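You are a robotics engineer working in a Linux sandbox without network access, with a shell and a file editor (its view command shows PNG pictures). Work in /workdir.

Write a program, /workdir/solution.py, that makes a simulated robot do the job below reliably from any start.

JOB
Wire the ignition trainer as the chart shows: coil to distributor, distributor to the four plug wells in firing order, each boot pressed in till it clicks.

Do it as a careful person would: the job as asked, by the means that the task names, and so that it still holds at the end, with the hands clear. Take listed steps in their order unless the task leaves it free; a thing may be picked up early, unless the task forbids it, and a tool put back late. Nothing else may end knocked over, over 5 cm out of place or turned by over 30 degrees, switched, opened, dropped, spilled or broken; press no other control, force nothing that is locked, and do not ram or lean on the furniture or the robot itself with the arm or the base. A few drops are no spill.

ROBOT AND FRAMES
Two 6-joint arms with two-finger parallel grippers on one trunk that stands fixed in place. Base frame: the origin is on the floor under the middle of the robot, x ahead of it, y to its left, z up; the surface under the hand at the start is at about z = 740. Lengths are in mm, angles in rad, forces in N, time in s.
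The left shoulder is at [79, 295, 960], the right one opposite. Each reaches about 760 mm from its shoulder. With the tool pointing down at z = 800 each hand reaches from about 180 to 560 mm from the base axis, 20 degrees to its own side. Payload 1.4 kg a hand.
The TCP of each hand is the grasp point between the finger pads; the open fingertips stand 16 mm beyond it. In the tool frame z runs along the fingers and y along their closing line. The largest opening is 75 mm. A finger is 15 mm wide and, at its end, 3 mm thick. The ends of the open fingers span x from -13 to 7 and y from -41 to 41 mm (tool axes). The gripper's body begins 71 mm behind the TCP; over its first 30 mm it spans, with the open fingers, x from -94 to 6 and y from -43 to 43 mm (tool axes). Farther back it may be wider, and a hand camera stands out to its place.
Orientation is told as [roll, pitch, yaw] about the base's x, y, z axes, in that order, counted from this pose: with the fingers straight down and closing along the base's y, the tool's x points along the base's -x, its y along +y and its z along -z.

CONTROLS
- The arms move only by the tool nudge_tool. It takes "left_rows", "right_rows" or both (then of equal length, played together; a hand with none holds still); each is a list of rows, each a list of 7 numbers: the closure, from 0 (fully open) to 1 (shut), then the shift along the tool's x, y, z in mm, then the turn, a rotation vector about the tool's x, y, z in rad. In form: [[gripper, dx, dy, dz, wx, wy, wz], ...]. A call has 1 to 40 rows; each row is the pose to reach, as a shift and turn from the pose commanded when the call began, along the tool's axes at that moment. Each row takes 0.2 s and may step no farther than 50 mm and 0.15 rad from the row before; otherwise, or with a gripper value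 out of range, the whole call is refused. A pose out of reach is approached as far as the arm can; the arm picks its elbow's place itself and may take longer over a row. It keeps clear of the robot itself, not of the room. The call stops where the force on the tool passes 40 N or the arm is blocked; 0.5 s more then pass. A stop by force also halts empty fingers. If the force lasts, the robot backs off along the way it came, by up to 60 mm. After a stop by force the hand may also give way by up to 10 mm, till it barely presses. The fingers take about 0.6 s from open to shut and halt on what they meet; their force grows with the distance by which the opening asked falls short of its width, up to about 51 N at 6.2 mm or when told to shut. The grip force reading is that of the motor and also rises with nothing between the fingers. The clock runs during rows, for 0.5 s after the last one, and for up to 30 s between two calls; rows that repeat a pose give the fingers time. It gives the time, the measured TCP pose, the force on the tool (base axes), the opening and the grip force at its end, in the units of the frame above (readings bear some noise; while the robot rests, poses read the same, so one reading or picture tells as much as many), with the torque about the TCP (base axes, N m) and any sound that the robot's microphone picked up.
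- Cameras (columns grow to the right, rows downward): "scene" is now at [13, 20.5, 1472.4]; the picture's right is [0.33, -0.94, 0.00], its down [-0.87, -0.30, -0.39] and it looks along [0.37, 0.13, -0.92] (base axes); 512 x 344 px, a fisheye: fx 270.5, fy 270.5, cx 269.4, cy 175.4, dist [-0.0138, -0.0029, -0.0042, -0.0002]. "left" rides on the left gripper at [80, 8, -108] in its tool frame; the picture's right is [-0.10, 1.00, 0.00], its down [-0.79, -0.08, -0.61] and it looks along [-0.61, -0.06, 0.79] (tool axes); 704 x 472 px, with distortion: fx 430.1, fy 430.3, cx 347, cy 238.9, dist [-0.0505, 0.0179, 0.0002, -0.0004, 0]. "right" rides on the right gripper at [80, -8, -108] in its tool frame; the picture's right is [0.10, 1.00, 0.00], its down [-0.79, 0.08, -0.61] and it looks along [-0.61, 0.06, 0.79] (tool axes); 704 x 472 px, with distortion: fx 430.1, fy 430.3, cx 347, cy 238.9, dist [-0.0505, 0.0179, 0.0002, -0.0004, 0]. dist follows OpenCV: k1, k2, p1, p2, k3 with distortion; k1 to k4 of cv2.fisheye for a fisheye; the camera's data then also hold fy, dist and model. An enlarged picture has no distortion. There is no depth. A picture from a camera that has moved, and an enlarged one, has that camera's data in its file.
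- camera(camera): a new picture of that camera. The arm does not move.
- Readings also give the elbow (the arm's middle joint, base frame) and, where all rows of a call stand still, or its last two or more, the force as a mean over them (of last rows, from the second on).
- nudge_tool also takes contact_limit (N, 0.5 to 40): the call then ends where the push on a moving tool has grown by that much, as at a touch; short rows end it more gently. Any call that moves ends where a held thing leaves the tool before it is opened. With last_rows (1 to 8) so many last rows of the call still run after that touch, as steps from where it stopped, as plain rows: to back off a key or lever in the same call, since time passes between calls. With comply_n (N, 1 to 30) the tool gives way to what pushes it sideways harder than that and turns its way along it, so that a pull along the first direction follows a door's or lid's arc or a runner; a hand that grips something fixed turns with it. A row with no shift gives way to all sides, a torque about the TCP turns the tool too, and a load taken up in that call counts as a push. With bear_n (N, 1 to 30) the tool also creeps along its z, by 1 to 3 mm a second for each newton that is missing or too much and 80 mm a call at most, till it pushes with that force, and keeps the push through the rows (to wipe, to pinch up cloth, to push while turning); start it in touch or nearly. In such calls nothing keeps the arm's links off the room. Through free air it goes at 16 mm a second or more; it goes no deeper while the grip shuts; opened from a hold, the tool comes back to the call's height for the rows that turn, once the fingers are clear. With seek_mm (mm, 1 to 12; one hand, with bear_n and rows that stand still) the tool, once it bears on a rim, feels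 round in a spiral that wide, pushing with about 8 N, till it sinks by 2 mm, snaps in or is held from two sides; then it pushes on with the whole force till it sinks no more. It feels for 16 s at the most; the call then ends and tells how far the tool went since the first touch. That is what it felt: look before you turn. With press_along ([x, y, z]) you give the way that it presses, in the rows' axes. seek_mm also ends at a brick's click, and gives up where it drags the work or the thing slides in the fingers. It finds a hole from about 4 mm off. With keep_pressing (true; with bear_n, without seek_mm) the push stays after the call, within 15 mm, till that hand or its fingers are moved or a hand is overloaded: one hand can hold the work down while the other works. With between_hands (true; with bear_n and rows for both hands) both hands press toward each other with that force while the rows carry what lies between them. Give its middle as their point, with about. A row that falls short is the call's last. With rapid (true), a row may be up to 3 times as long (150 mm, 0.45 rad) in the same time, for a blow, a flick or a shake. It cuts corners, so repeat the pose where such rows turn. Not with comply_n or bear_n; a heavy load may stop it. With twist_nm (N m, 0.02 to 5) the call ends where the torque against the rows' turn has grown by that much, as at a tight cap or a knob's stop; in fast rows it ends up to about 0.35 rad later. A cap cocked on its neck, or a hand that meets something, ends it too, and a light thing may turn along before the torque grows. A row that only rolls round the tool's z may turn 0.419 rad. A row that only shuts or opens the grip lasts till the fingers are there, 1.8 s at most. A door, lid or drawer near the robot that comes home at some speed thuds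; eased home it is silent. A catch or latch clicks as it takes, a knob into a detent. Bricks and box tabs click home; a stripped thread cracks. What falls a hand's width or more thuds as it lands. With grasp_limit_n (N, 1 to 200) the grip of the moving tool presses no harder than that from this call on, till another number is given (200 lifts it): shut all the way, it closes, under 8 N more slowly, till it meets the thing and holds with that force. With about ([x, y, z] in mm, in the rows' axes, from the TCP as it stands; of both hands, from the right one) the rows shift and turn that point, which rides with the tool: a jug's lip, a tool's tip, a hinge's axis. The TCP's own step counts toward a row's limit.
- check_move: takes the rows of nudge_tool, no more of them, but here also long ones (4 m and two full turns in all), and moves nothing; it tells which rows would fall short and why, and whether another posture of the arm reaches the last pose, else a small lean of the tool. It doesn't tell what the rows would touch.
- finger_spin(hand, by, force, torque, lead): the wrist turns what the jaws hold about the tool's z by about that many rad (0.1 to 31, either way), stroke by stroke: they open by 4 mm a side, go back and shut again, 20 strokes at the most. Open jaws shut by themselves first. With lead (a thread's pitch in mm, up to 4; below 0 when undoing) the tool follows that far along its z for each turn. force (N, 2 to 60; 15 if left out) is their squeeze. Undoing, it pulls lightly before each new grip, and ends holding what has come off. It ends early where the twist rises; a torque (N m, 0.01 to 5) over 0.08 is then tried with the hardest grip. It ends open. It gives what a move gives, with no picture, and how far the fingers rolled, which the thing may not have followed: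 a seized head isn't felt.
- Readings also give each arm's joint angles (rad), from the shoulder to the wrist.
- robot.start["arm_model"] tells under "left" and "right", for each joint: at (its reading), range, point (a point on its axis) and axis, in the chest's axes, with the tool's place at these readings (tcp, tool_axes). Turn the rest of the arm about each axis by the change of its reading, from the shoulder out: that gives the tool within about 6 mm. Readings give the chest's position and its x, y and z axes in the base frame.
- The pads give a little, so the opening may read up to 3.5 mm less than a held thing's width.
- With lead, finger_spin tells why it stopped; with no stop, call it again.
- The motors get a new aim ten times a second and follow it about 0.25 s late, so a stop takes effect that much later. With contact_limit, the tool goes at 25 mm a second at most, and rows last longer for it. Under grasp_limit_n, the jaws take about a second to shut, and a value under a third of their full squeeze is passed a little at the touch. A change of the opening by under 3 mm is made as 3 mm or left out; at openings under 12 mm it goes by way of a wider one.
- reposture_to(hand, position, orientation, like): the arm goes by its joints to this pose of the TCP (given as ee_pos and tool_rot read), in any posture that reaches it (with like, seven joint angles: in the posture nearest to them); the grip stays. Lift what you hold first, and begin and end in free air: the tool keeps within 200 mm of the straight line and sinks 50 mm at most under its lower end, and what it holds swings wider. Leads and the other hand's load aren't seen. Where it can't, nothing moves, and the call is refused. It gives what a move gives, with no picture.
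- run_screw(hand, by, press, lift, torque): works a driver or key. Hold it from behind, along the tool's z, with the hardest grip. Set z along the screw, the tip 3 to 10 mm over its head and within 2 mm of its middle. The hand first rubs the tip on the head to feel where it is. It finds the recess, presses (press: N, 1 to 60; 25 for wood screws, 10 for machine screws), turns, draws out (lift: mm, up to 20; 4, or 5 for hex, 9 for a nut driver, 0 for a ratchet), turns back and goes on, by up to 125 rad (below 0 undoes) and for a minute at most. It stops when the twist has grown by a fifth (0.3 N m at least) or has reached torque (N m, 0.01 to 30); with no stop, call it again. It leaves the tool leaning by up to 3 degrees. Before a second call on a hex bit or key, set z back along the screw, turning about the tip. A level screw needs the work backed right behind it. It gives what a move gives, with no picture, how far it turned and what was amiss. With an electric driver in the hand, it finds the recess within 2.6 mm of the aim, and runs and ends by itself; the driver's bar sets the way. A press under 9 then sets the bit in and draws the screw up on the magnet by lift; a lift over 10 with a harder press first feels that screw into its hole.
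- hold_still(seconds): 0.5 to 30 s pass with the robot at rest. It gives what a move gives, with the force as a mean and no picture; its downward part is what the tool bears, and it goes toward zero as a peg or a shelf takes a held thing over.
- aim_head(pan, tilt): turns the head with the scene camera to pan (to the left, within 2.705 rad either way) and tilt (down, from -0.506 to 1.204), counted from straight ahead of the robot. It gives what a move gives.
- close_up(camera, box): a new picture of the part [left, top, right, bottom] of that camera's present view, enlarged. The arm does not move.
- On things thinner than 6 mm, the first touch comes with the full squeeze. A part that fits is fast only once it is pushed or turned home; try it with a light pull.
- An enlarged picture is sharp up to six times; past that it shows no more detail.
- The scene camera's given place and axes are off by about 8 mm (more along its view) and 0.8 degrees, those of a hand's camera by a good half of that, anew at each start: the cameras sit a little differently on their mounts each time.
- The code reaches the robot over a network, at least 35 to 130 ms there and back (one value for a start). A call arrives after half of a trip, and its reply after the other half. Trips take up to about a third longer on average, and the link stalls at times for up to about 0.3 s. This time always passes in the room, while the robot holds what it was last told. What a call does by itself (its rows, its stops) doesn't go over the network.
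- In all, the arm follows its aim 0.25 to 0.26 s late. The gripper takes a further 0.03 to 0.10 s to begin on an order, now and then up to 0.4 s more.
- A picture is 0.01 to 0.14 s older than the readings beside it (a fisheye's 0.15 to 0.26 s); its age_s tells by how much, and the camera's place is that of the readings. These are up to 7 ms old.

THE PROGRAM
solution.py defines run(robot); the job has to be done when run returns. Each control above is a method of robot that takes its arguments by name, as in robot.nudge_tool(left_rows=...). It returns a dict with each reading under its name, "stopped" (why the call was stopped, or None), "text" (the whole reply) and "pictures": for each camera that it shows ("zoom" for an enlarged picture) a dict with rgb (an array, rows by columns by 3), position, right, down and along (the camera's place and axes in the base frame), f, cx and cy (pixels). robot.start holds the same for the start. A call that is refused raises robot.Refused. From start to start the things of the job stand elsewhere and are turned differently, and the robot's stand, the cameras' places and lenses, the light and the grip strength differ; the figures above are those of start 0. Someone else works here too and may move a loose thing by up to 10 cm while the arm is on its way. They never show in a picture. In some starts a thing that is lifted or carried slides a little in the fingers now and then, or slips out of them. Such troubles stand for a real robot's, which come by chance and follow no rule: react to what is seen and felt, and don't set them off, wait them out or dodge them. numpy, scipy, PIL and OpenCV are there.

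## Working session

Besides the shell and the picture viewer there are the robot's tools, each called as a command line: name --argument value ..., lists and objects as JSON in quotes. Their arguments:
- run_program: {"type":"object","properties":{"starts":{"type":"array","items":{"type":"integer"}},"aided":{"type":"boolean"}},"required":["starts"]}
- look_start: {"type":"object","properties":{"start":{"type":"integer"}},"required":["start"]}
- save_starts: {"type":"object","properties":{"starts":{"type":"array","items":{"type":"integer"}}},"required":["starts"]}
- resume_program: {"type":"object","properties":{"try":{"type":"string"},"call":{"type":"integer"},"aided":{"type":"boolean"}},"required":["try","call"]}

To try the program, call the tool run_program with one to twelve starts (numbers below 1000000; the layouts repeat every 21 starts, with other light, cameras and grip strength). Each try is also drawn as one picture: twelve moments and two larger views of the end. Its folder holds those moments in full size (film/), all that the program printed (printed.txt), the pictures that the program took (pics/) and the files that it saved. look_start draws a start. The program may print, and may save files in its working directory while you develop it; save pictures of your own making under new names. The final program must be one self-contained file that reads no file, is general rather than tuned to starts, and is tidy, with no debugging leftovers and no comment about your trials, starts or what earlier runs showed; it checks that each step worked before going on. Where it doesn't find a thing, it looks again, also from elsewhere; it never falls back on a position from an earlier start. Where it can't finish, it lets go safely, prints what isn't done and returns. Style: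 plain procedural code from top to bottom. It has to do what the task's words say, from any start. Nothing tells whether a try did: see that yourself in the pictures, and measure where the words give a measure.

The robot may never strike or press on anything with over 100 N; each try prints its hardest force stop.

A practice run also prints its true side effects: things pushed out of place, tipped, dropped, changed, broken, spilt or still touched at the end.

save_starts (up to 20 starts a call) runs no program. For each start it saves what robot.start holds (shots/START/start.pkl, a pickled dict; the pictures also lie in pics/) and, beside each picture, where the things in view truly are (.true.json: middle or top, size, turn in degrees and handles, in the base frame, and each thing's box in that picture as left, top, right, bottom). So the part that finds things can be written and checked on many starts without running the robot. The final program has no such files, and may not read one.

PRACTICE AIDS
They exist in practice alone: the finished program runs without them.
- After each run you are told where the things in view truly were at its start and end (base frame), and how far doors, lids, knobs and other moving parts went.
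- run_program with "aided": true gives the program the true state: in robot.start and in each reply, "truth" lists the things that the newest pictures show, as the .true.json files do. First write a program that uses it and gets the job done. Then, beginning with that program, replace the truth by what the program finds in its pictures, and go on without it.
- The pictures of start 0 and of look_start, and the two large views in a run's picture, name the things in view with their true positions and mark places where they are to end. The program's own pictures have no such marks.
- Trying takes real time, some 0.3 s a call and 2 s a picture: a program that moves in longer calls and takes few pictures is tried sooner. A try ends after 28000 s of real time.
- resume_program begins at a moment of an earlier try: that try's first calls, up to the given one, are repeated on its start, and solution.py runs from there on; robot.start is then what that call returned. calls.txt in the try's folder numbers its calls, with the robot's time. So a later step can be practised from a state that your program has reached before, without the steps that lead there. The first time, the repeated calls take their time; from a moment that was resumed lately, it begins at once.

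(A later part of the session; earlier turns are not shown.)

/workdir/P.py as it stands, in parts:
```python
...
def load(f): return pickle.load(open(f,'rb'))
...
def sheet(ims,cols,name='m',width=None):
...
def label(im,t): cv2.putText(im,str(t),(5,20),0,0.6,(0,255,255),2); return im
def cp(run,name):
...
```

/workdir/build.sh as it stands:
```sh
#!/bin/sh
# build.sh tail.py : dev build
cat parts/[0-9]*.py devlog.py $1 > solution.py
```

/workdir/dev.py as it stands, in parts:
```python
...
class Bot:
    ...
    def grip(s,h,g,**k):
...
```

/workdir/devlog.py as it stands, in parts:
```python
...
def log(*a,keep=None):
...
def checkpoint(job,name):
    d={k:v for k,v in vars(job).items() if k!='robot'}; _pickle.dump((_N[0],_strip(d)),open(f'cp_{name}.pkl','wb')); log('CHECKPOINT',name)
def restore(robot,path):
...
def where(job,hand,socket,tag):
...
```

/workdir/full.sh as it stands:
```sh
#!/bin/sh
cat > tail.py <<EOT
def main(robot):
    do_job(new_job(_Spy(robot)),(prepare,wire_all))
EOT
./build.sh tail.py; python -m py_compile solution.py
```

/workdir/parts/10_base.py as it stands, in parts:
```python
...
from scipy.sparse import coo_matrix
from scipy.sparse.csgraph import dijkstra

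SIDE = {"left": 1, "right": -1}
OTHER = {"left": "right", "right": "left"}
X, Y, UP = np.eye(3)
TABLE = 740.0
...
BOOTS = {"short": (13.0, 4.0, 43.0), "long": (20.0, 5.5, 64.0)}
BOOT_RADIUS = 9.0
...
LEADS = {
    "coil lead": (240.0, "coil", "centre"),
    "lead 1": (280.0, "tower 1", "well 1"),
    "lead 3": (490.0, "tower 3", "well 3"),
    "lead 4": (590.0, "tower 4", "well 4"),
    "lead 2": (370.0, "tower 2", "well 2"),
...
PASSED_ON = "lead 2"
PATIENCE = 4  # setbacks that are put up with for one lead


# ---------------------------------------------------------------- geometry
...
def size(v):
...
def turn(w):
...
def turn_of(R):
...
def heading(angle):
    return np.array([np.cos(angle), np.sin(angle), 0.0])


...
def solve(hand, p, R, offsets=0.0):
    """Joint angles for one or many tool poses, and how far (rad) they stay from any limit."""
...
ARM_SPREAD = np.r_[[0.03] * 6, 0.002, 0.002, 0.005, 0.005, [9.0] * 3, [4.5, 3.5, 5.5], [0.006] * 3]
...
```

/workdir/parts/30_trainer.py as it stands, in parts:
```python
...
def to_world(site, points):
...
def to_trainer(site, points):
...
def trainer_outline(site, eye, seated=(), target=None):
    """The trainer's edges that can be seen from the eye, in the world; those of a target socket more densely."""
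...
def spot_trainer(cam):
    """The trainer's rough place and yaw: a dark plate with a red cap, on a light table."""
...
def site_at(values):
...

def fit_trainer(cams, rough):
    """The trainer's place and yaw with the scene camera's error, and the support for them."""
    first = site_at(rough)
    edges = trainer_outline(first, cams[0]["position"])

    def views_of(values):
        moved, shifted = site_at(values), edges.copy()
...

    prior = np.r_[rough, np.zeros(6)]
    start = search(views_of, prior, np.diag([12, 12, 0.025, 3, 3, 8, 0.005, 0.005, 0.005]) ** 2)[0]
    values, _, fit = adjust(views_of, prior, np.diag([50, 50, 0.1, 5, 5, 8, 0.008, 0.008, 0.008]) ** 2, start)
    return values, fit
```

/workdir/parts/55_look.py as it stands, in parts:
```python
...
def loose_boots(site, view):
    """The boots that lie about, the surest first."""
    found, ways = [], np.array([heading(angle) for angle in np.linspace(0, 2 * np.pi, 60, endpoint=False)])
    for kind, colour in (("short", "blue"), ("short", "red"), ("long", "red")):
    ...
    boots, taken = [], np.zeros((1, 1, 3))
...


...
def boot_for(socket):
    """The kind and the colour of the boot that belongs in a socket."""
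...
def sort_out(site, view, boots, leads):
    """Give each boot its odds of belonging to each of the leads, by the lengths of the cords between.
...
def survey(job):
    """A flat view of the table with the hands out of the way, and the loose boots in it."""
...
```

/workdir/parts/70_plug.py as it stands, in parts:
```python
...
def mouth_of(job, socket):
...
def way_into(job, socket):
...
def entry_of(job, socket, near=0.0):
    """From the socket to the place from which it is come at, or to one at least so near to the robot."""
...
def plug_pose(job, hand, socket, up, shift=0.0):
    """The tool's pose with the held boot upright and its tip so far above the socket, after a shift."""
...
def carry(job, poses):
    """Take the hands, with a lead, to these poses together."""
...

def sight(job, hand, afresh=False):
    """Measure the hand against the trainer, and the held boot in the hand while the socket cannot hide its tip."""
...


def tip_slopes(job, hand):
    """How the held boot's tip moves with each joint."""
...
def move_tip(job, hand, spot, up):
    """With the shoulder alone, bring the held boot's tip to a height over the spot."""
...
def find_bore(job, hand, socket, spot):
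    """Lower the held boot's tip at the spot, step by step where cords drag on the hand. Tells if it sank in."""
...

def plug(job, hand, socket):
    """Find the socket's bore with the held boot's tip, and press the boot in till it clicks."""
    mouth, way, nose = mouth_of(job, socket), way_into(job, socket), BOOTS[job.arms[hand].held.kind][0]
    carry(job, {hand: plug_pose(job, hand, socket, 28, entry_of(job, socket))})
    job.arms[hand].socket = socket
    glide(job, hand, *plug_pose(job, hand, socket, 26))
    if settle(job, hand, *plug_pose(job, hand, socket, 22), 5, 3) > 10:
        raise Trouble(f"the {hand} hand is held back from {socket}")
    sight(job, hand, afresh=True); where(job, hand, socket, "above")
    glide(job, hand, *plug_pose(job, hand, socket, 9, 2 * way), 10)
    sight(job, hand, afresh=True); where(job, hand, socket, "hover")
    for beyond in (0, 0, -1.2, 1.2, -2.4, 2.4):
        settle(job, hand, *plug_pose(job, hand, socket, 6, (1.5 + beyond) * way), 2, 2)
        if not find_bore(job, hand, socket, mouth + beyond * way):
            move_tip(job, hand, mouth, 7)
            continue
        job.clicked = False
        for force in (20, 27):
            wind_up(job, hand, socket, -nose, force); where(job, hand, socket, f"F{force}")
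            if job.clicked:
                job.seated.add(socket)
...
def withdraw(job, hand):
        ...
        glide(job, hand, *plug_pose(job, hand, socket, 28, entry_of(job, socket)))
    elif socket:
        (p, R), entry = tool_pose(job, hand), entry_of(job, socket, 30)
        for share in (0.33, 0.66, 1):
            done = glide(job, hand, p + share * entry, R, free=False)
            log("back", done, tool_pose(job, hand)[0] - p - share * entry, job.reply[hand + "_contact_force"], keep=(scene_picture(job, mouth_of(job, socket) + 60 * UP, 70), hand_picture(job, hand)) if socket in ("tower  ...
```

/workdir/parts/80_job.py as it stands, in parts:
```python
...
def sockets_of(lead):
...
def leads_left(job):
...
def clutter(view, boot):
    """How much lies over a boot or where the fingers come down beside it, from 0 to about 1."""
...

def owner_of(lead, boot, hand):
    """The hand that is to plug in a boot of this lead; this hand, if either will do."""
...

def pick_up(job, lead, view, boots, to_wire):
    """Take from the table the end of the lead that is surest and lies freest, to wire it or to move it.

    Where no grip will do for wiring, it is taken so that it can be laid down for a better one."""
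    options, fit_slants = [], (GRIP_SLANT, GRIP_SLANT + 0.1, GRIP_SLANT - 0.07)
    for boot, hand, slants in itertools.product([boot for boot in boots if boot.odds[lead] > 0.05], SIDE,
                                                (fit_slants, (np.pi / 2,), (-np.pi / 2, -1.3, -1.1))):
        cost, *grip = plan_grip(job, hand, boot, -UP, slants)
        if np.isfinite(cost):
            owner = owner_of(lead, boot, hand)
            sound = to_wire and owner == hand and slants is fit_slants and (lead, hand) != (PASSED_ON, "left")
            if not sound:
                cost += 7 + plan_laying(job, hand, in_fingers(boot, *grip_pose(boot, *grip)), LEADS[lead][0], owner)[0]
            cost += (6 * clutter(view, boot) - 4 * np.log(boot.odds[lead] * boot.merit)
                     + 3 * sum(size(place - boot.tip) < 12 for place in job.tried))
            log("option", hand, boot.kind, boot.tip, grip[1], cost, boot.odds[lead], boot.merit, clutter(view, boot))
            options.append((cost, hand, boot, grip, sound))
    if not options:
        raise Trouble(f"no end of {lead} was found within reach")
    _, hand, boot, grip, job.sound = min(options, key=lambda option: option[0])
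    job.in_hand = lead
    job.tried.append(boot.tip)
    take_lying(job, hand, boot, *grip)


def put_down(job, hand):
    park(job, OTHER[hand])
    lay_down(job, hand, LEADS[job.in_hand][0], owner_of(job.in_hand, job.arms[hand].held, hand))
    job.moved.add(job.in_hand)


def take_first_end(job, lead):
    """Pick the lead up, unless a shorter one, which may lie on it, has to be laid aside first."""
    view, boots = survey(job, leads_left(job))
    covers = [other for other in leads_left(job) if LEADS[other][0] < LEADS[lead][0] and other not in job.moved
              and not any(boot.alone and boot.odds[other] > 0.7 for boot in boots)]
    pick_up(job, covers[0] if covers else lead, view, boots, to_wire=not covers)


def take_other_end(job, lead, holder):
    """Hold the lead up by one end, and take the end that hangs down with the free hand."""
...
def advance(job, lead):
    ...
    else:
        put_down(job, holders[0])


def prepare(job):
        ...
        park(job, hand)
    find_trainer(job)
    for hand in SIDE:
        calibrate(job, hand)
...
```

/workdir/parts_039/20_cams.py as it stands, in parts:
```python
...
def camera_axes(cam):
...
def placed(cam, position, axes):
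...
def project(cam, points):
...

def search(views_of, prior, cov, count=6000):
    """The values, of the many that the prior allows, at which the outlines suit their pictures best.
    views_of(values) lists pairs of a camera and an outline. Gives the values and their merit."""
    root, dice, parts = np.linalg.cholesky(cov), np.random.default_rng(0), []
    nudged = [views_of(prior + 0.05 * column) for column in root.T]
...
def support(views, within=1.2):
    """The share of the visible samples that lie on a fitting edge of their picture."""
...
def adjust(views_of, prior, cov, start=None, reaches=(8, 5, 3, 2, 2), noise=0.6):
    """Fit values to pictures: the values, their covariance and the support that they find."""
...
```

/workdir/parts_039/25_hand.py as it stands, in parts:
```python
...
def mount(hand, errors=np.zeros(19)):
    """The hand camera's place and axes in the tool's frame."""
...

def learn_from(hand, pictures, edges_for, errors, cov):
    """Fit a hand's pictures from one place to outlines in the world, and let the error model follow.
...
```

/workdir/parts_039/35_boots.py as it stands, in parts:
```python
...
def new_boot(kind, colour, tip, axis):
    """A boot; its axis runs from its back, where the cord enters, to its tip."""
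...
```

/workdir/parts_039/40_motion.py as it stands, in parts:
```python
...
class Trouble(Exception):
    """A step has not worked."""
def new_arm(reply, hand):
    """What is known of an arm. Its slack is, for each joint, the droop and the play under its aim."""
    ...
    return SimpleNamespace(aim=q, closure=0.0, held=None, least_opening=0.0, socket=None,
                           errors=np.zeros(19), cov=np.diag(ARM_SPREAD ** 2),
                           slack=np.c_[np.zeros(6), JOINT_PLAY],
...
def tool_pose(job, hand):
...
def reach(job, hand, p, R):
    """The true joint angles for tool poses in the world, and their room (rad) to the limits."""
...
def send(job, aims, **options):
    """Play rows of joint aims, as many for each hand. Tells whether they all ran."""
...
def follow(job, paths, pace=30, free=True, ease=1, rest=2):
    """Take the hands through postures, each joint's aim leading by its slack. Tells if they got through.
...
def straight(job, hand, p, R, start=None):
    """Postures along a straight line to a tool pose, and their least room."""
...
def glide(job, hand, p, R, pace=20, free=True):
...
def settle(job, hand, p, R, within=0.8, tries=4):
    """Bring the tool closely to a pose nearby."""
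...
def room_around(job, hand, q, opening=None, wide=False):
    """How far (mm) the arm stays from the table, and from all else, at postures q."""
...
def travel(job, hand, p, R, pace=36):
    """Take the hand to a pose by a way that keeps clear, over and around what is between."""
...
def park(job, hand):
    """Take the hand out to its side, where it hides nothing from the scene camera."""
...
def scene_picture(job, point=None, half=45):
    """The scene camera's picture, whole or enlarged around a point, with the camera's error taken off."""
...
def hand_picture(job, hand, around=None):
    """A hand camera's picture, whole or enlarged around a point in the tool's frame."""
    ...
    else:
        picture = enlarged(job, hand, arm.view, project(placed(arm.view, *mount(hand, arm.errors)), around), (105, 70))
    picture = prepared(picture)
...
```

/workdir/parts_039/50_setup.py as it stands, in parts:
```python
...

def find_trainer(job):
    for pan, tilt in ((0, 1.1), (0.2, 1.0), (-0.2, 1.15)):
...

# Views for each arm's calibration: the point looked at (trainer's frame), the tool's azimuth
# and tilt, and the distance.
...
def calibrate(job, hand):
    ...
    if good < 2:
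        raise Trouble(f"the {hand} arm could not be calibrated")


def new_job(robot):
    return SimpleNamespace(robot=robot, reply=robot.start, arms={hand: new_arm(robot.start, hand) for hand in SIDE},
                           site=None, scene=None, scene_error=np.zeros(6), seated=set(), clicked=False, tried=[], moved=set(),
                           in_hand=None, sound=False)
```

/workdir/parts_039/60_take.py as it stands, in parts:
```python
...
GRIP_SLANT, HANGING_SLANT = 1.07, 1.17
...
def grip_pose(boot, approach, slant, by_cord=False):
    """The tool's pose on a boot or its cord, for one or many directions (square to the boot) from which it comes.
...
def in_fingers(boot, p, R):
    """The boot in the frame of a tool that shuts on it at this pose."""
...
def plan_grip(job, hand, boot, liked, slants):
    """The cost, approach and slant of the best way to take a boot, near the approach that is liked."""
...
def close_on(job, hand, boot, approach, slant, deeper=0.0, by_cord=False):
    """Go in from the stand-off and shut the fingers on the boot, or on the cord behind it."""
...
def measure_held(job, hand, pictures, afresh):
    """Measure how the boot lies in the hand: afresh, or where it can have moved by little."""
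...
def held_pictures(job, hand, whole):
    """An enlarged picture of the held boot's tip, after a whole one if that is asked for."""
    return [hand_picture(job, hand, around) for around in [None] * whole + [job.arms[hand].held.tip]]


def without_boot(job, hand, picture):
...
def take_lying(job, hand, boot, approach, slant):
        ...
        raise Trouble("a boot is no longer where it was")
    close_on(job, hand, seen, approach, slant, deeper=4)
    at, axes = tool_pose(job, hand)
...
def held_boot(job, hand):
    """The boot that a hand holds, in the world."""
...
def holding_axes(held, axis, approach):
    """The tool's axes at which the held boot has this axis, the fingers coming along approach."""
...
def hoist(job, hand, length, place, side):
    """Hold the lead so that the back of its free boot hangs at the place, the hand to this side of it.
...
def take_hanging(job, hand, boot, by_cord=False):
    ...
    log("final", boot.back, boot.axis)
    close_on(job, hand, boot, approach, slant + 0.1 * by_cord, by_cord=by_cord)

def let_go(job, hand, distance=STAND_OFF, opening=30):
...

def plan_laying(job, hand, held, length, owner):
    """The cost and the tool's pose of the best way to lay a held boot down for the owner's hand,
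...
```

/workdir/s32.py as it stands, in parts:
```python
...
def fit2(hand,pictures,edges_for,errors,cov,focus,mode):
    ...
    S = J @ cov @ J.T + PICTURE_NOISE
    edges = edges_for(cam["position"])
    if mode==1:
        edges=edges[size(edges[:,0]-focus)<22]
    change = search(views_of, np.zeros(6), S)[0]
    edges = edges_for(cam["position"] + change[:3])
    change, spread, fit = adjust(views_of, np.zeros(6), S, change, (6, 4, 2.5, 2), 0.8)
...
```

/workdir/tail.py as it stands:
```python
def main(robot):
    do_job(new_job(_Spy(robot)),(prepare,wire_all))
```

View /workdir/v/m.png

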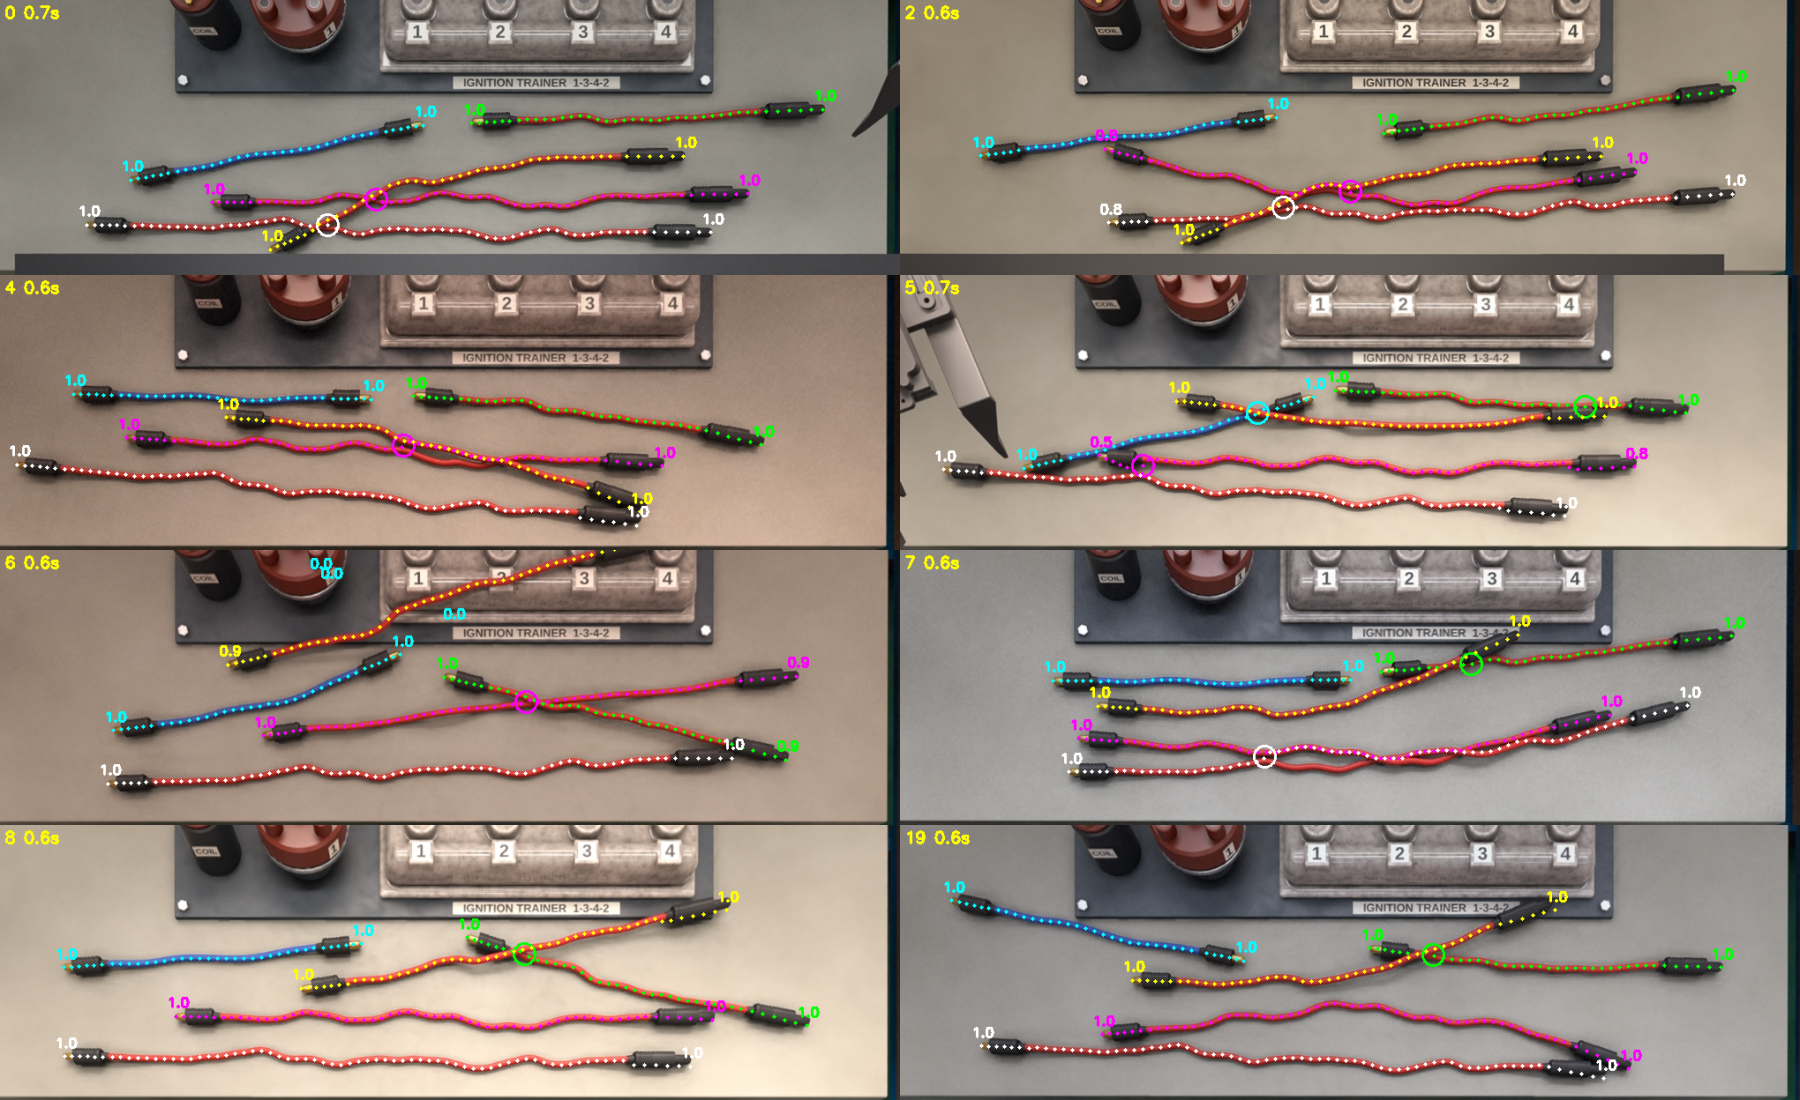

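```bash
cd /workdir && python - <<'EOF'
def sub(f,old,new,n=1):
    s=open(f).read(); assert s.count(old)>=1,(f,old); open(f,'w').write(s.replace(old,new) if n==0 else s.replace(old,new,n))
def between(f,a,b,new):
    s=open(f).read(); i=s.index(a); j=s.index(b,i) if b else len(s); open(f,'w').write(s[:i]+new+s[j:])
open('ed.py','w').write('''def sub(f,old,new):
    f='/workdir/parts/'+f+'.py'; s=open(f).read(); assert s.count(old)==1,(f,s.count(old),old); open(f,'w').write(s.replace(old,new))
def between(f,a,b,new):
    f='/workdir/parts/'+f+'.py'; s=open(f).read(); i=s.index(a); j=s.index(b,i+1) if b else len(s); open(f,'w').write(s[:i]+new+s[j:])
''')
EOF
python - <<'EOF'
import sys; sys.path.insert(0,'/workdir')
from ed import *
sub('10_base','return np.array([np.cos(angle), np.sin(angle), 0.0])','return np.stack([np.cos(angle), np.sin(angle), np.zeros_like(angle)], -1)')
sub('55_look','np.array([heading(angle) for angle in np.linspace(0, 2 * np.pi, 60, endpoint=False)])','heading(np.linspace(0, 2 * np.pi, 60, endpoint=False))')
between('60_take','def plan_laying',None,'''RUN_IN = 70.0  # by which a lead is dragged straight as it is laid down


def owner_of(lead, boot, hand):
    """The hand that is to plug in a boot of this lead; this hand, if either will do."""
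    return hand if boot.kind == boot_for(sockets_of(lead)[hand])[0] else OTHER[hand]


def plan_laying(job, hand, held, lead):
    """The best way to lay a lead out straight in front of the trainer, clear of those that are wired before it.

    Gives the cost, the tool's pose as it lets go, and the direction from there to the free end."""
    length, owner, order = LEADS[lead][0], owner_of(lead, held, hand), leads_left(job)
    s = SIDE[owner]
    x, y, angle = np.array(list(itertools.product(range(-210, -100, 15), range(-570, 340, 30),
                                                  np.linspace(-0.24, 0.24, 9)))).T
    backs = to_world(job.site, np.c_[x, y, 0 * x + TABLE + BOOT_RADIUS + 5])
    angle = angle + job.site.yaw + s * np.pi / 2
    lines = backs[:, None] - heading(angle)[:, None] * np.linspace(-60, length + 60 + RUN_IN, 24)[:, None]
    outside = np.maximum(np.abs(to_trainer(job.site, lines)[..., :2] - (-150, -125)) - (45, 505), 0)
    costs = (0.15 * size(outside).max(1) + np.abs(lines[:, 12, 1]) / 300
             + 0.03 * np.clip(-390 - s * lines[:, -1, 1], 0, 999))
    for other, way in job.lying.items():
        if other != lead and other in order:
            weight = 12 if other == order[0] else 4 if order.index(other) < order.index(lead) else 1.5
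            costs += weight * np.clip((38 - cKDTree(way.places).query(lines)[0].min(1)) / 22, 0, 1)
    k, bend, swing = np.array(list(itertools.product(range(len(x)), np.arange(0, 1.7, 0.4), (-0.4, 0, 0.4)))).T
    k = k.astype(int)
    axes = heading(angle[k] + s * bend)
    boots = new_boot(held.kind, held.colour, backs[k] + BOOTS[held.kind][2] * axes, axes)
    R = holding_axes(held, axes, np.sin(swing)[:, None] * np.cross(UP, axes) - np.cos(swing)[:, None] * UP)
    p = boots.tip - R @ held.tip
    (q, room), (_, grip_room) = reach(job, hand, p, R), reach(job, owner, *grip_pose(boots, -UP, GRIP_SLANT))
    costs = (costs[k] + 5 * bend + 2 * np.abs(swing) + 30 * np.clip(0.2 - np.minimum(room, grip_room), 0, 9)
             + 0.15 * np.clip(-215 - to_trainer(job.site, boots.tip)[:, 0], 0, 999))
    best = np.argsort(costs)[:300]
    table, other = room_around(job, hand, q[best], 30)
    costs = costs[best] + 0.2 * np.clip(15 - other, 0, 99) + 0.4 * np.clip(-table, 0, 99)
    best = best[costs.argmin()]
    return costs.min(), p[best], R[best], -heading(angle[k[best]])


def lay_down(job, hand, lead):
    """Let the lead's free end down on the table, drag it straight and let go of it."""
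    held, length = job.arms[hand].held, LEADS[lead][0]
    s = SIDE[owner_of(lead, held, hand)]
    _, p, R, way = plan_laying(job, hand, held, lead)
    x, y, _z = p + R @ held.back + (length + RUN_IN) * way
    log("lay", _, to_trainer(job.site, p + R @ held.back), way, R @ held.axis, R[:, 2])
    hoist(job, hand, length, np.array([x, s * max(s * y, -330), 840]), s)
    at, axes = tool_pose(job, hand)
    midway = at + (p - at) * (0.6, 0.6, 0.4), turn(turn_of(R @ axes.T) / 2) @ axes
    (first, room), (second, more_room) = straight(job, hand, *midway), straight(job, hand, p + 25 * UP, R, midway)
    path = np.vstack([first, second])
    if min(room, more_room, room_around(job, hand, path, wide=True)[1].min()) < 0 or not follow(job, {hand: path}, 16):
        travel(job, hand, p + 25 * UP, R, 16)
    glide(job, hand, p, R, 10, free=False)
    let_go(job, hand)
''')
sub('10_base','from scipy.sparse.csgraph import dijkstra\n','from scipy.sparse.csgraph import dijkstra\nfrom scipy.spatial import cKDTree\n')
between('80_job','def owner_of','def take_other_end','''def pick_up(job, lead, view, boots, to_wire):
    """Take from the table the end of the lead that is surest and lies freest, to wire it or to move it.

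    Where no grip will do for wiring, it is taken so that it can be laid down for a better one."""
    options, fit_slants = [], (GRIP_SLANT, GRIP_SLANT + 0.1, GRIP_SLANT - 0.07)
    for boot, hand, slants in itertools.product([boot for boot in boots if boot.odds[lead] > 0.3], SIDE,
                                                (fit_slants, (np.pi / 2,), (-np.pi / 2, -1.3, -1.1))):
        cost, *grip = plan_grip(job, hand, boot, -UP, slants)
        if np.isfinite(cost):
            sound = (to_wire and owner_of(lead, boot, hand) == hand and slants is fit_slants
                     and (lead, hand) != (PASSED_ON, "left"))
            if not sound:
                cost += 7 + plan_laying(job, hand, in_fingers(boot, *grip_pose(boot, *grip)), lead)[0]
            if lead in job.lying and job.lying[lead].under is not None:
                cost -= size(boot.tip - job.lying[lead].under) / 60
            # A grip on the table is the truer one, and the towers leave less room than the wells.
            cost += (6 * clutter(view, boot) - 4 * np.log(boot.odds[lead] * boot.merit) + (hand == "right")
                     + 3 * sum(size(place - boot.tip) < 12 for place in job.tried))
            log("option", hand, boot.kind, boot.tip, grip[1], cost, boot.odds[lead], boot.merit, clutter(view, boot))
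            options.append((cost, hand, boot, grip, sound))
    if not options:
        look_anew(job)
        raise Trouble(f"no end of {lead} was found within reach")
    _, hand, boot, grip, job.sound = min(options, key=lambda option: option[0])
    job.in_hand = lead
    job.tried.append(boot.tip)
    take_lying(job, hand, boot, *grip)


def topmost(lying, lead):
    """The top one of the leads that lie on this one; itself, if it is free or twisted with another."""
    top = lead
    for _ in lying:
        if top not in lying or lying[top].under is None:
            return top
        gaps = {other: size(way.places - lying[top].under).min() for other, way in lying.items() if other != top}
        if min(gaps.values(), default=99) > 18:
            return top
        top = min(gaps, key=gaps.get)
    return lead


def take_first_end(job, lead):
    """Pick the lead up, unless another, which lies on it or near its sockets, has to be laid aside first."""
    view, boots = survey(job)
    mouths = np.array([mouth_of(job, socket) for socket in LEADS[lead][1:]])
    blocking = [other for other, way in job.lying.items()
                if np.any((way.places[:, 2] > 770) & (size(way.places - mouths[:, None]) < 90))]
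    top = topmost(job.lying, (blocking + [lead])[0]) if job.laid < MOST_LAID else lead
    pick_up(job, top, view, boots, to_wire=top == lead)


''')
sub('80_job','''        put_down(job, holders[0])
''','''        job.laid += 1
        park(job, OTHER[holders[0]])
        lay_down(job, holders[0], job.in_hand)
''')
sub('80_job','''    plug(job, hand, socket)
''','''    plug(job, hand, socket)
    job.laid = 0
''')
sub('10_base','PATIENCE = 4  # setbacks that are put up with for one lead\n','PATIENCE = 4  # setbacks that are put up with for one lead\nMOST_LAID = 4  # times that other leads are laid aside for one lead\n')
# setup
between('50_setup','def find_trainer','# Views for each','''HEAD_POSES = ((0, 1.1), (0.2, 1.0), (-0.2, 1.15))


def look_anew(job):
    """Turn the head to its next pose, and find the trainer in its view. Once found, the trainer fixes the world."""
    for _ in HEAD_POSES:
        pan, tilt = next(job.head_poses)
        job.reply = job.robot.aim_head(pan=pan, tilt=tilt)
        send(job, {"left": np.array([job.arms["left"].aim])})
        whole = scene_picture(job)
        rough = np.r_[job.site.origin[:2], job.site.yaw] if job.site else spot_trainer(whole)
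        cams = [scene_picture(job, to_world(site_at(rough), (0, y, 800))) for y in (30, -160, -350)]
        values, fit = fit_trainer(cams, rough, job.seated, known=bool(job.site))
        log("trainer", values, fit, keep=cams)
        if fit > 0.4:
            job.site, job.scene_error = job.site or site_at(values), job.scene_error + values[3:]
            return
    raise Trouble("the trainer was not found")


''')
sub('50_setup','''        raise Trouble(f"the {hand} arm could not be calibrated")
''','''        raise Trouble(f"the {hand} arm could not be calibrated")
    arm.calibration = arm.errors.copy(), arm.cov.copy()
''')
between('50_setup','def new_job',None,'''def new_job(robot):
    """What is known of the robot, the trainer and the leads."""
    return SimpleNamespace(robot=robot, reply=robot.start, arms={hand: new_arm(robot.start, hand) for hand in SIDE},
                           head_poses=itertools.cycle(HEAD_POSES), scene=None, scene_error=np.zeros(6), site=None,
                           lying={}, tried=[], laid=0, in_hand=None, sound=False, clicked=False, seated=set())
''')
sub('80_job','    find_trainer(job)\n','    look_anew(job)\n')
sub('30_trainer','''def fit_trainer(cams, rough):
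    """The trainer's place and yaw with the scene camera's error, and the support for them."""
    first = site_at(rough)
    edges = trainer_outline(first, cams[0]["position"])
''','''def fit_trainer(cams, rough, seated, known):
    """The trainer's place and yaw, unless they are known, with the scene camera's error and the support for them."""
    first, doubt = site_at(rough), np.array([12, 12, 0.025]) / (1000 if known else 1)
    edges = trainer_outline(first, cams[0]["position"], seated)
''')
sub('30_trainer','''np.diag([12, 12, 0.025, 3, 3, 8, 0.005, 0.005, 0.005]) ** 2)[0]''','''np.diag([*doubt, 3, 3, 8, 0.005, 0.005, 0.005]) ** 2)[0]''')
sub('30_trainer','''np.diag([50, 50, 0.1, 5, 5, 8, 0.008, 0.008, 0.008]) ** 2, start)''','''np.diag([*4 * doubt, 5, 5, 8, 0.008, 0.008, 0.008]) ** 2, start)''')
sub('40_motion','errors=np.zeros(19), cov=np.diag(ARM_SPREAD ** 2),','errors=np.zeros(19), cov=np.diag(ARM_SPREAD ** 2), calibration=None, view=None,')
# search with several starts
sub('20_cams','def search(views_of, prior, cov, count=6000):','def search(views_of, prior, cov, count=6000, seed=0):')
sub('20_cams','np.linalg.cholesky(cov), np.random.default_rng(0), []','np.linalg.cholesky(cov), np.random.default_rng(seed), []')
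sub('25_hand','''    edges = edges_for(cam["position"])
    change = search(views_of, np.zeros(6), S)[0]
    edges = edges_for(cam["position"] + change[:3])
    change, spread, fit = adjust(views_of, np.zeros(6), S, change, (6, 4, 2.5, 2), 0.8)
''','''    edges, fits = edges_for(cam["position"]), []
    for start in [search(views_of, np.zeros(6), S, seed=seed)[0] for seed in range(tries)]:
        edges = edges_for(cam["position"] + start[:3])
        fits.append(adjust(views_of, np.zeros(6), S, start, (6, 4, 2.5, 2), 0.8))
    change, spread, fit = max(fits, key=lambda fit: fit[2] - 0.005 * fit[0] @ np.linalg.solve(S, fit[0]))
''')
sub('25_hand','def learn_from(hand, pictures, edges_for, errors, cov):','def learn_from(hand, pictures, edges_for, errors, cov, tries=1):')
sub('40_motion','around), (105, 70))','around), (117, 78))')
sub('60_take','''    """An enlarged picture of the held boot's tip, after a whole one if that is asked for."""
    return [hand_picture(job, hand, around) for around in [None] * whole + [job.arms[hand].held.tip]]''','''    """An enlarged picture of the held boot's tip, after a whole one if that is asked for."""
    held = job.arms[hand].held
    return [hand_picture(job, hand, around) for around in [None] * whole + [held.tip + 3 * held.axis]]''')
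sub('60_take','close_on(job, hand, seen, approach, slant, deeper=4)','close_on(job, hand, seen, approach, slant, deeper=1)')
sub('60_take','close_on(job, hand, boot, approach, slant + 0.1 * by_cord, by_cord=by_cord)','close_on(job, hand, boot, approach, slant + 0.1 * by_cord, 0 if by_cord else -3, by_cord)')
between('70_plug','def sight','def tip_slopes','''def sight(job, hand, doubt=0.0):
    """Measure the hand against the trainer, and the held boot in the hand while the socket cannot hide its tip.

    With a doubt (mm) about the hand's place, both are measured afresh. Tells whether the socket was made out."""
    arm, mouth, afresh = job.arms[hand], mouth_of(job, job.arms[hand].socket), doubt > 0
    arm.cov[10:13, 10:13] += doubt ** 2 * np.eye(3)
    pictures = held_pictures(job, hand, afresh)
    if afresh or held_boot(job, hand).tip[2] > mouth[2] + 2.5:
        measure_held(job, hand, pictures, afresh)
    pictures = [without_boot(job, hand, picture) for picture in pictures]
    cam, errors, cov, fit = learn_from(hand, pictures, lambda eye: trainer_outline(job.site, eye, job.seated, arm.socket),
                                       arm.errors, arm.cov, 4 if afresh else 1)
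    before = held_boot(job, hand).tip
    if fit > 0.4:
        if afresh:
            arm.errors, arm.cov = errors, cov
        place, axes = mount(hand, arm.errors)
        tip = cam["position"] + axes @ (arm.held.tip - place) @ camera_axes(cam)
        arm.errors[10:13] += tip - held_boot(job, hand).tip
    edges = trainer_outline(job.site, cam["position"], job.seated, arm.socket)
    own = support([(placed(pictures[-1], cam["position"], camera_axes(cam)), edges[size(edges[:, 0] - mouth) < 22])], 2)
    log("trainer", fit, own, held_boot(job, hand).tip - before, keep=(placed(pictures[-1], cam["position"], camera_axes(cam)), edges, held_boot(job, hand)))
    return fit > 0.4 and own > 0.45


''')
between('70_plug','def plug(job','        job.clicked = False','''def plug(job, hand, socket):
    """Find the socket's bore with the held boot's tip, and press the boot in till it clicks."""
    mouth, way, nose = mouth_of(job, socket), way_into(job, socket), BOOTS[job.arms[hand].held.kind][0]
    carry(job, {hand: plug_pose(job, hand, socket, 28, entry_of(job, socket))})
    job.arms[hand].socket = socket
    glide(job, hand, *plug_pose(job, hand, socket, 26))
    if settle(job, hand, *plug_pose(job, hand, socket, 20), 5, 3) > 10:
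        raise Trouble(f"the {hand} hand is held back from {socket}")
    sight(job, hand, 4); where(job, hand, socket, "above")
    for attempt, beyond in enumerate((0, 0, -1.2, 1.2, -2.4, 2.4)):
        for up, doubt in ((9, 1.5 + attempt), (13, 4)):
            glide(job, hand, *plug_pose(job, hand, socket, up, 2 * way), 10)
            done = sight(job, hand, doubt); where(job, hand, socket, "hover")
            if done:
                break
        settle(job, hand, *plug_pose(job, hand, socket, 6, (1.5 + beyond) * way), 2, 2)
        if not find_bore(job, hand, socket, mouth + beyond * way):
            move_tip(job, hand, mouth, 7)
            continue
''')
between('70_plug','    elif socket:\n        (p, R), entry',None,'''    elif socket:
        (p, R), entry = tool_pose(job, hand), entry_of(job, socket, 30)
        for share in (0.33, 0.66, 1):
            done = glide(job, hand, p + share * entry, R, free=False)
            log("back", done, tool_pose(job, hand)[0] - p - share * entry, job.reply[hand + "_contact_force"])
    arm.errors, arm.cov = (part.copy() for part in arm.calibration)
''')
EOF
sed -i "s/if k!='robot'}; _pickle/if k not in('robot','head_poses')}; _pickle/" devlog.py
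cat > s37.py <<'EOF'
from s36 import *
F=load('flats.pkl'); ims=[]
base=cp('039_start0','cal')
import P
for s,order in ((0,2),(2,2),(4,2),(5,0),(5,1),(6,1),(7,1),(8,1),(19,1),(7,2)):
    values,view,boots=F[s]; job=SimpleNamespace(**vars(base)); job.site=site_at(values); job.tried=[]; job.laid=0
    for h in SIDE: job.arms[h].errors*=0
    names=list(LEADS); job.seated={k for l in names[:order] for k in LEADS[l][1:]}
    job.lying={k:v for k,v in sort_out(job.site,view,boots,names).items() if k in names[order:]}
    got={}
    P.survey=lambda job:(view,boots); P.log=lambda *a,**k:None
    P.take_lying=lambda job,hand,boot,*grip: got.update(hand=hand,boot=boot,grip=grip)
    t=time.time(); P.take_first_end(job,names[order]); t=time.time()-t
    im=view['rgb'][...,::-1].copy(); txt=f'{s} for {names[order]}: {job.in_hand} {got["hand"]} {got["boot"].kind} {got["grip"][1]:.2f} {t:.1f}s'
    if not job.sound:
        held=in_fingers(got['boot'],*grip_pose(got['boot'],*got['grip'])); c,p,R,way=plan_laying(job,got['hand'],held,job.in_hand)
        pts=project(view,[p+R@held.tip,p+R@held.back,p+R@held.back+way*(LEADS[job.in_hand][0]+55)])
        cv2.polylines(im,[pts.astype(np.int32)],False,(0,255,0),2); txt+=f' cost {c:.1f}'
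    ims.append(label(im[80:,20:1070].copy(),txt))
sheet(ims,2,width=850)
EOF
python s37.py
```

```text
(no output)
```

View /workdir/v/m.png

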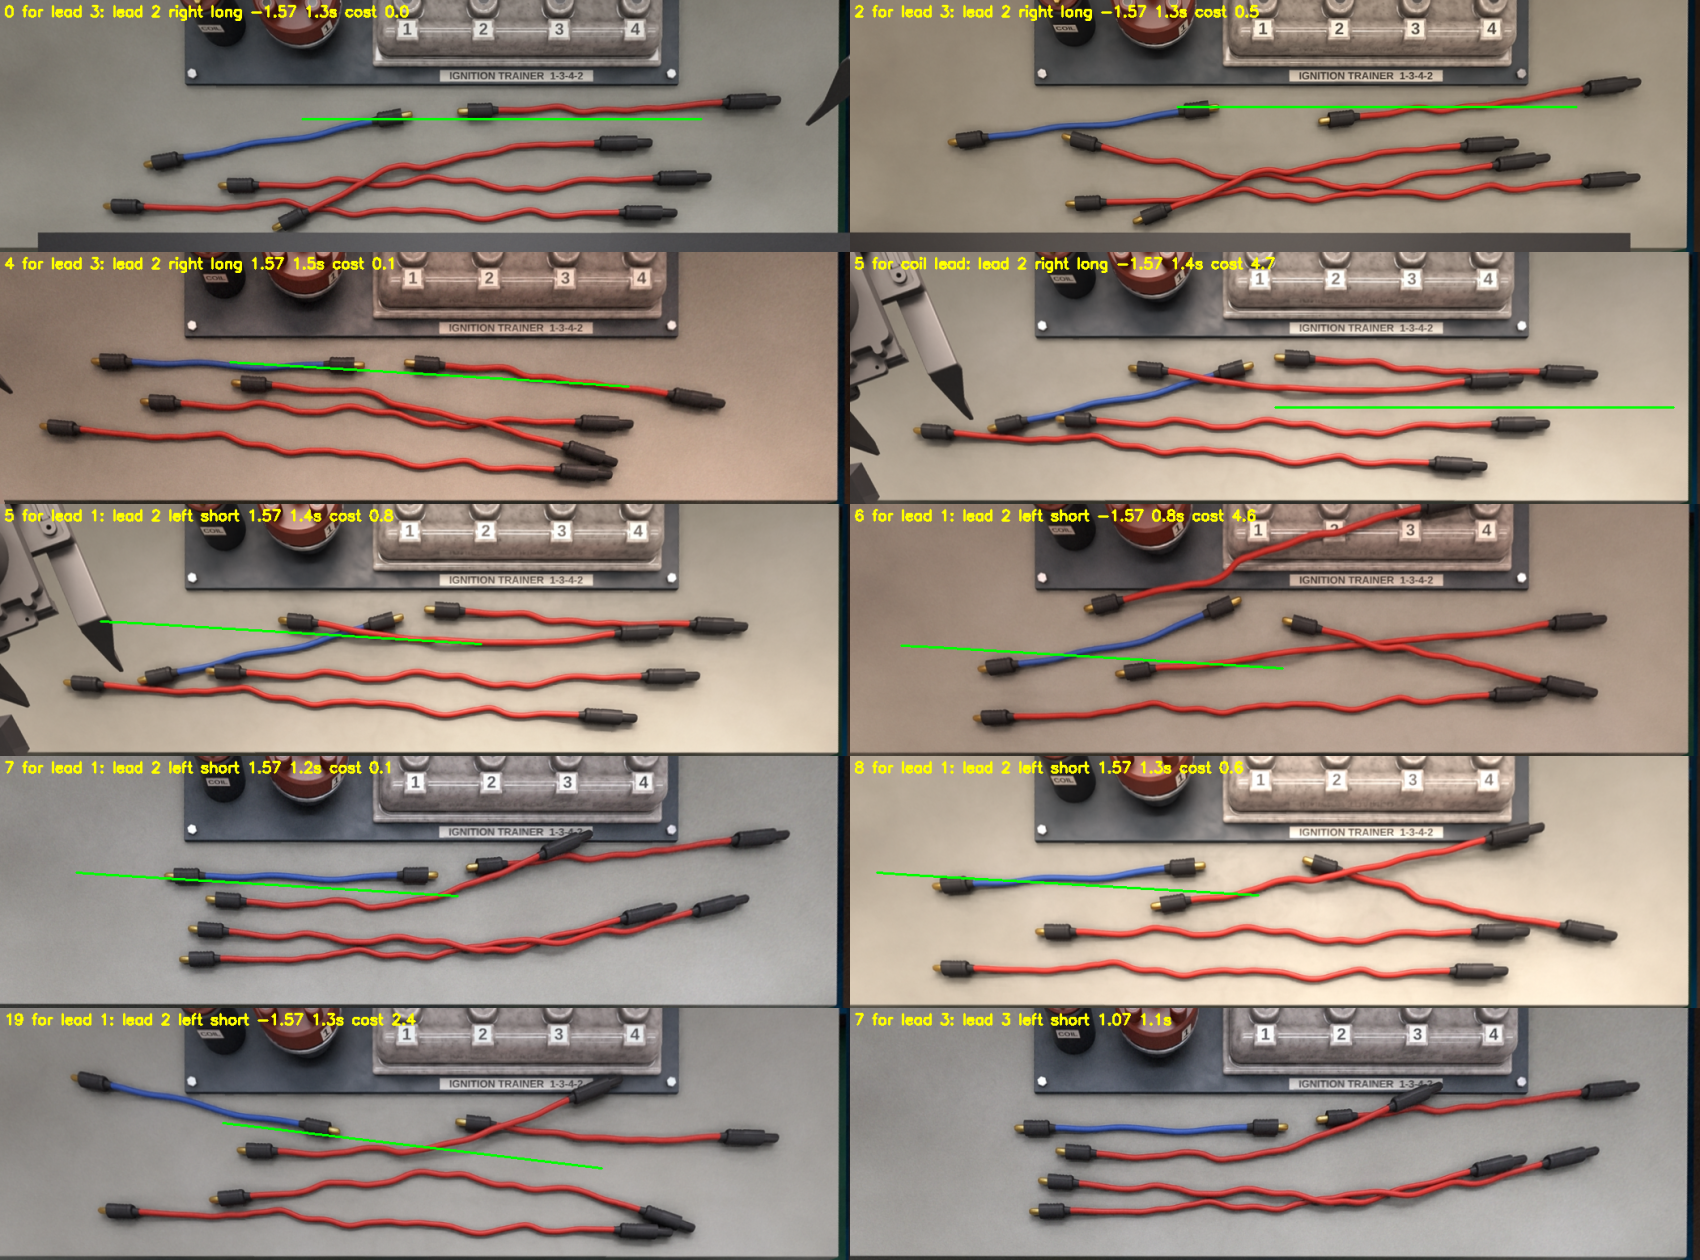

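```bash
cd /workdir && python - <<'EOF'
from ed import *
sub('80_job','''                cost += 7 + plan_laying(''','''                cost += 7 + (slants[0] < 0) + plan_laying(''')
EOF
./full.sh
```

```text
(no output)
```

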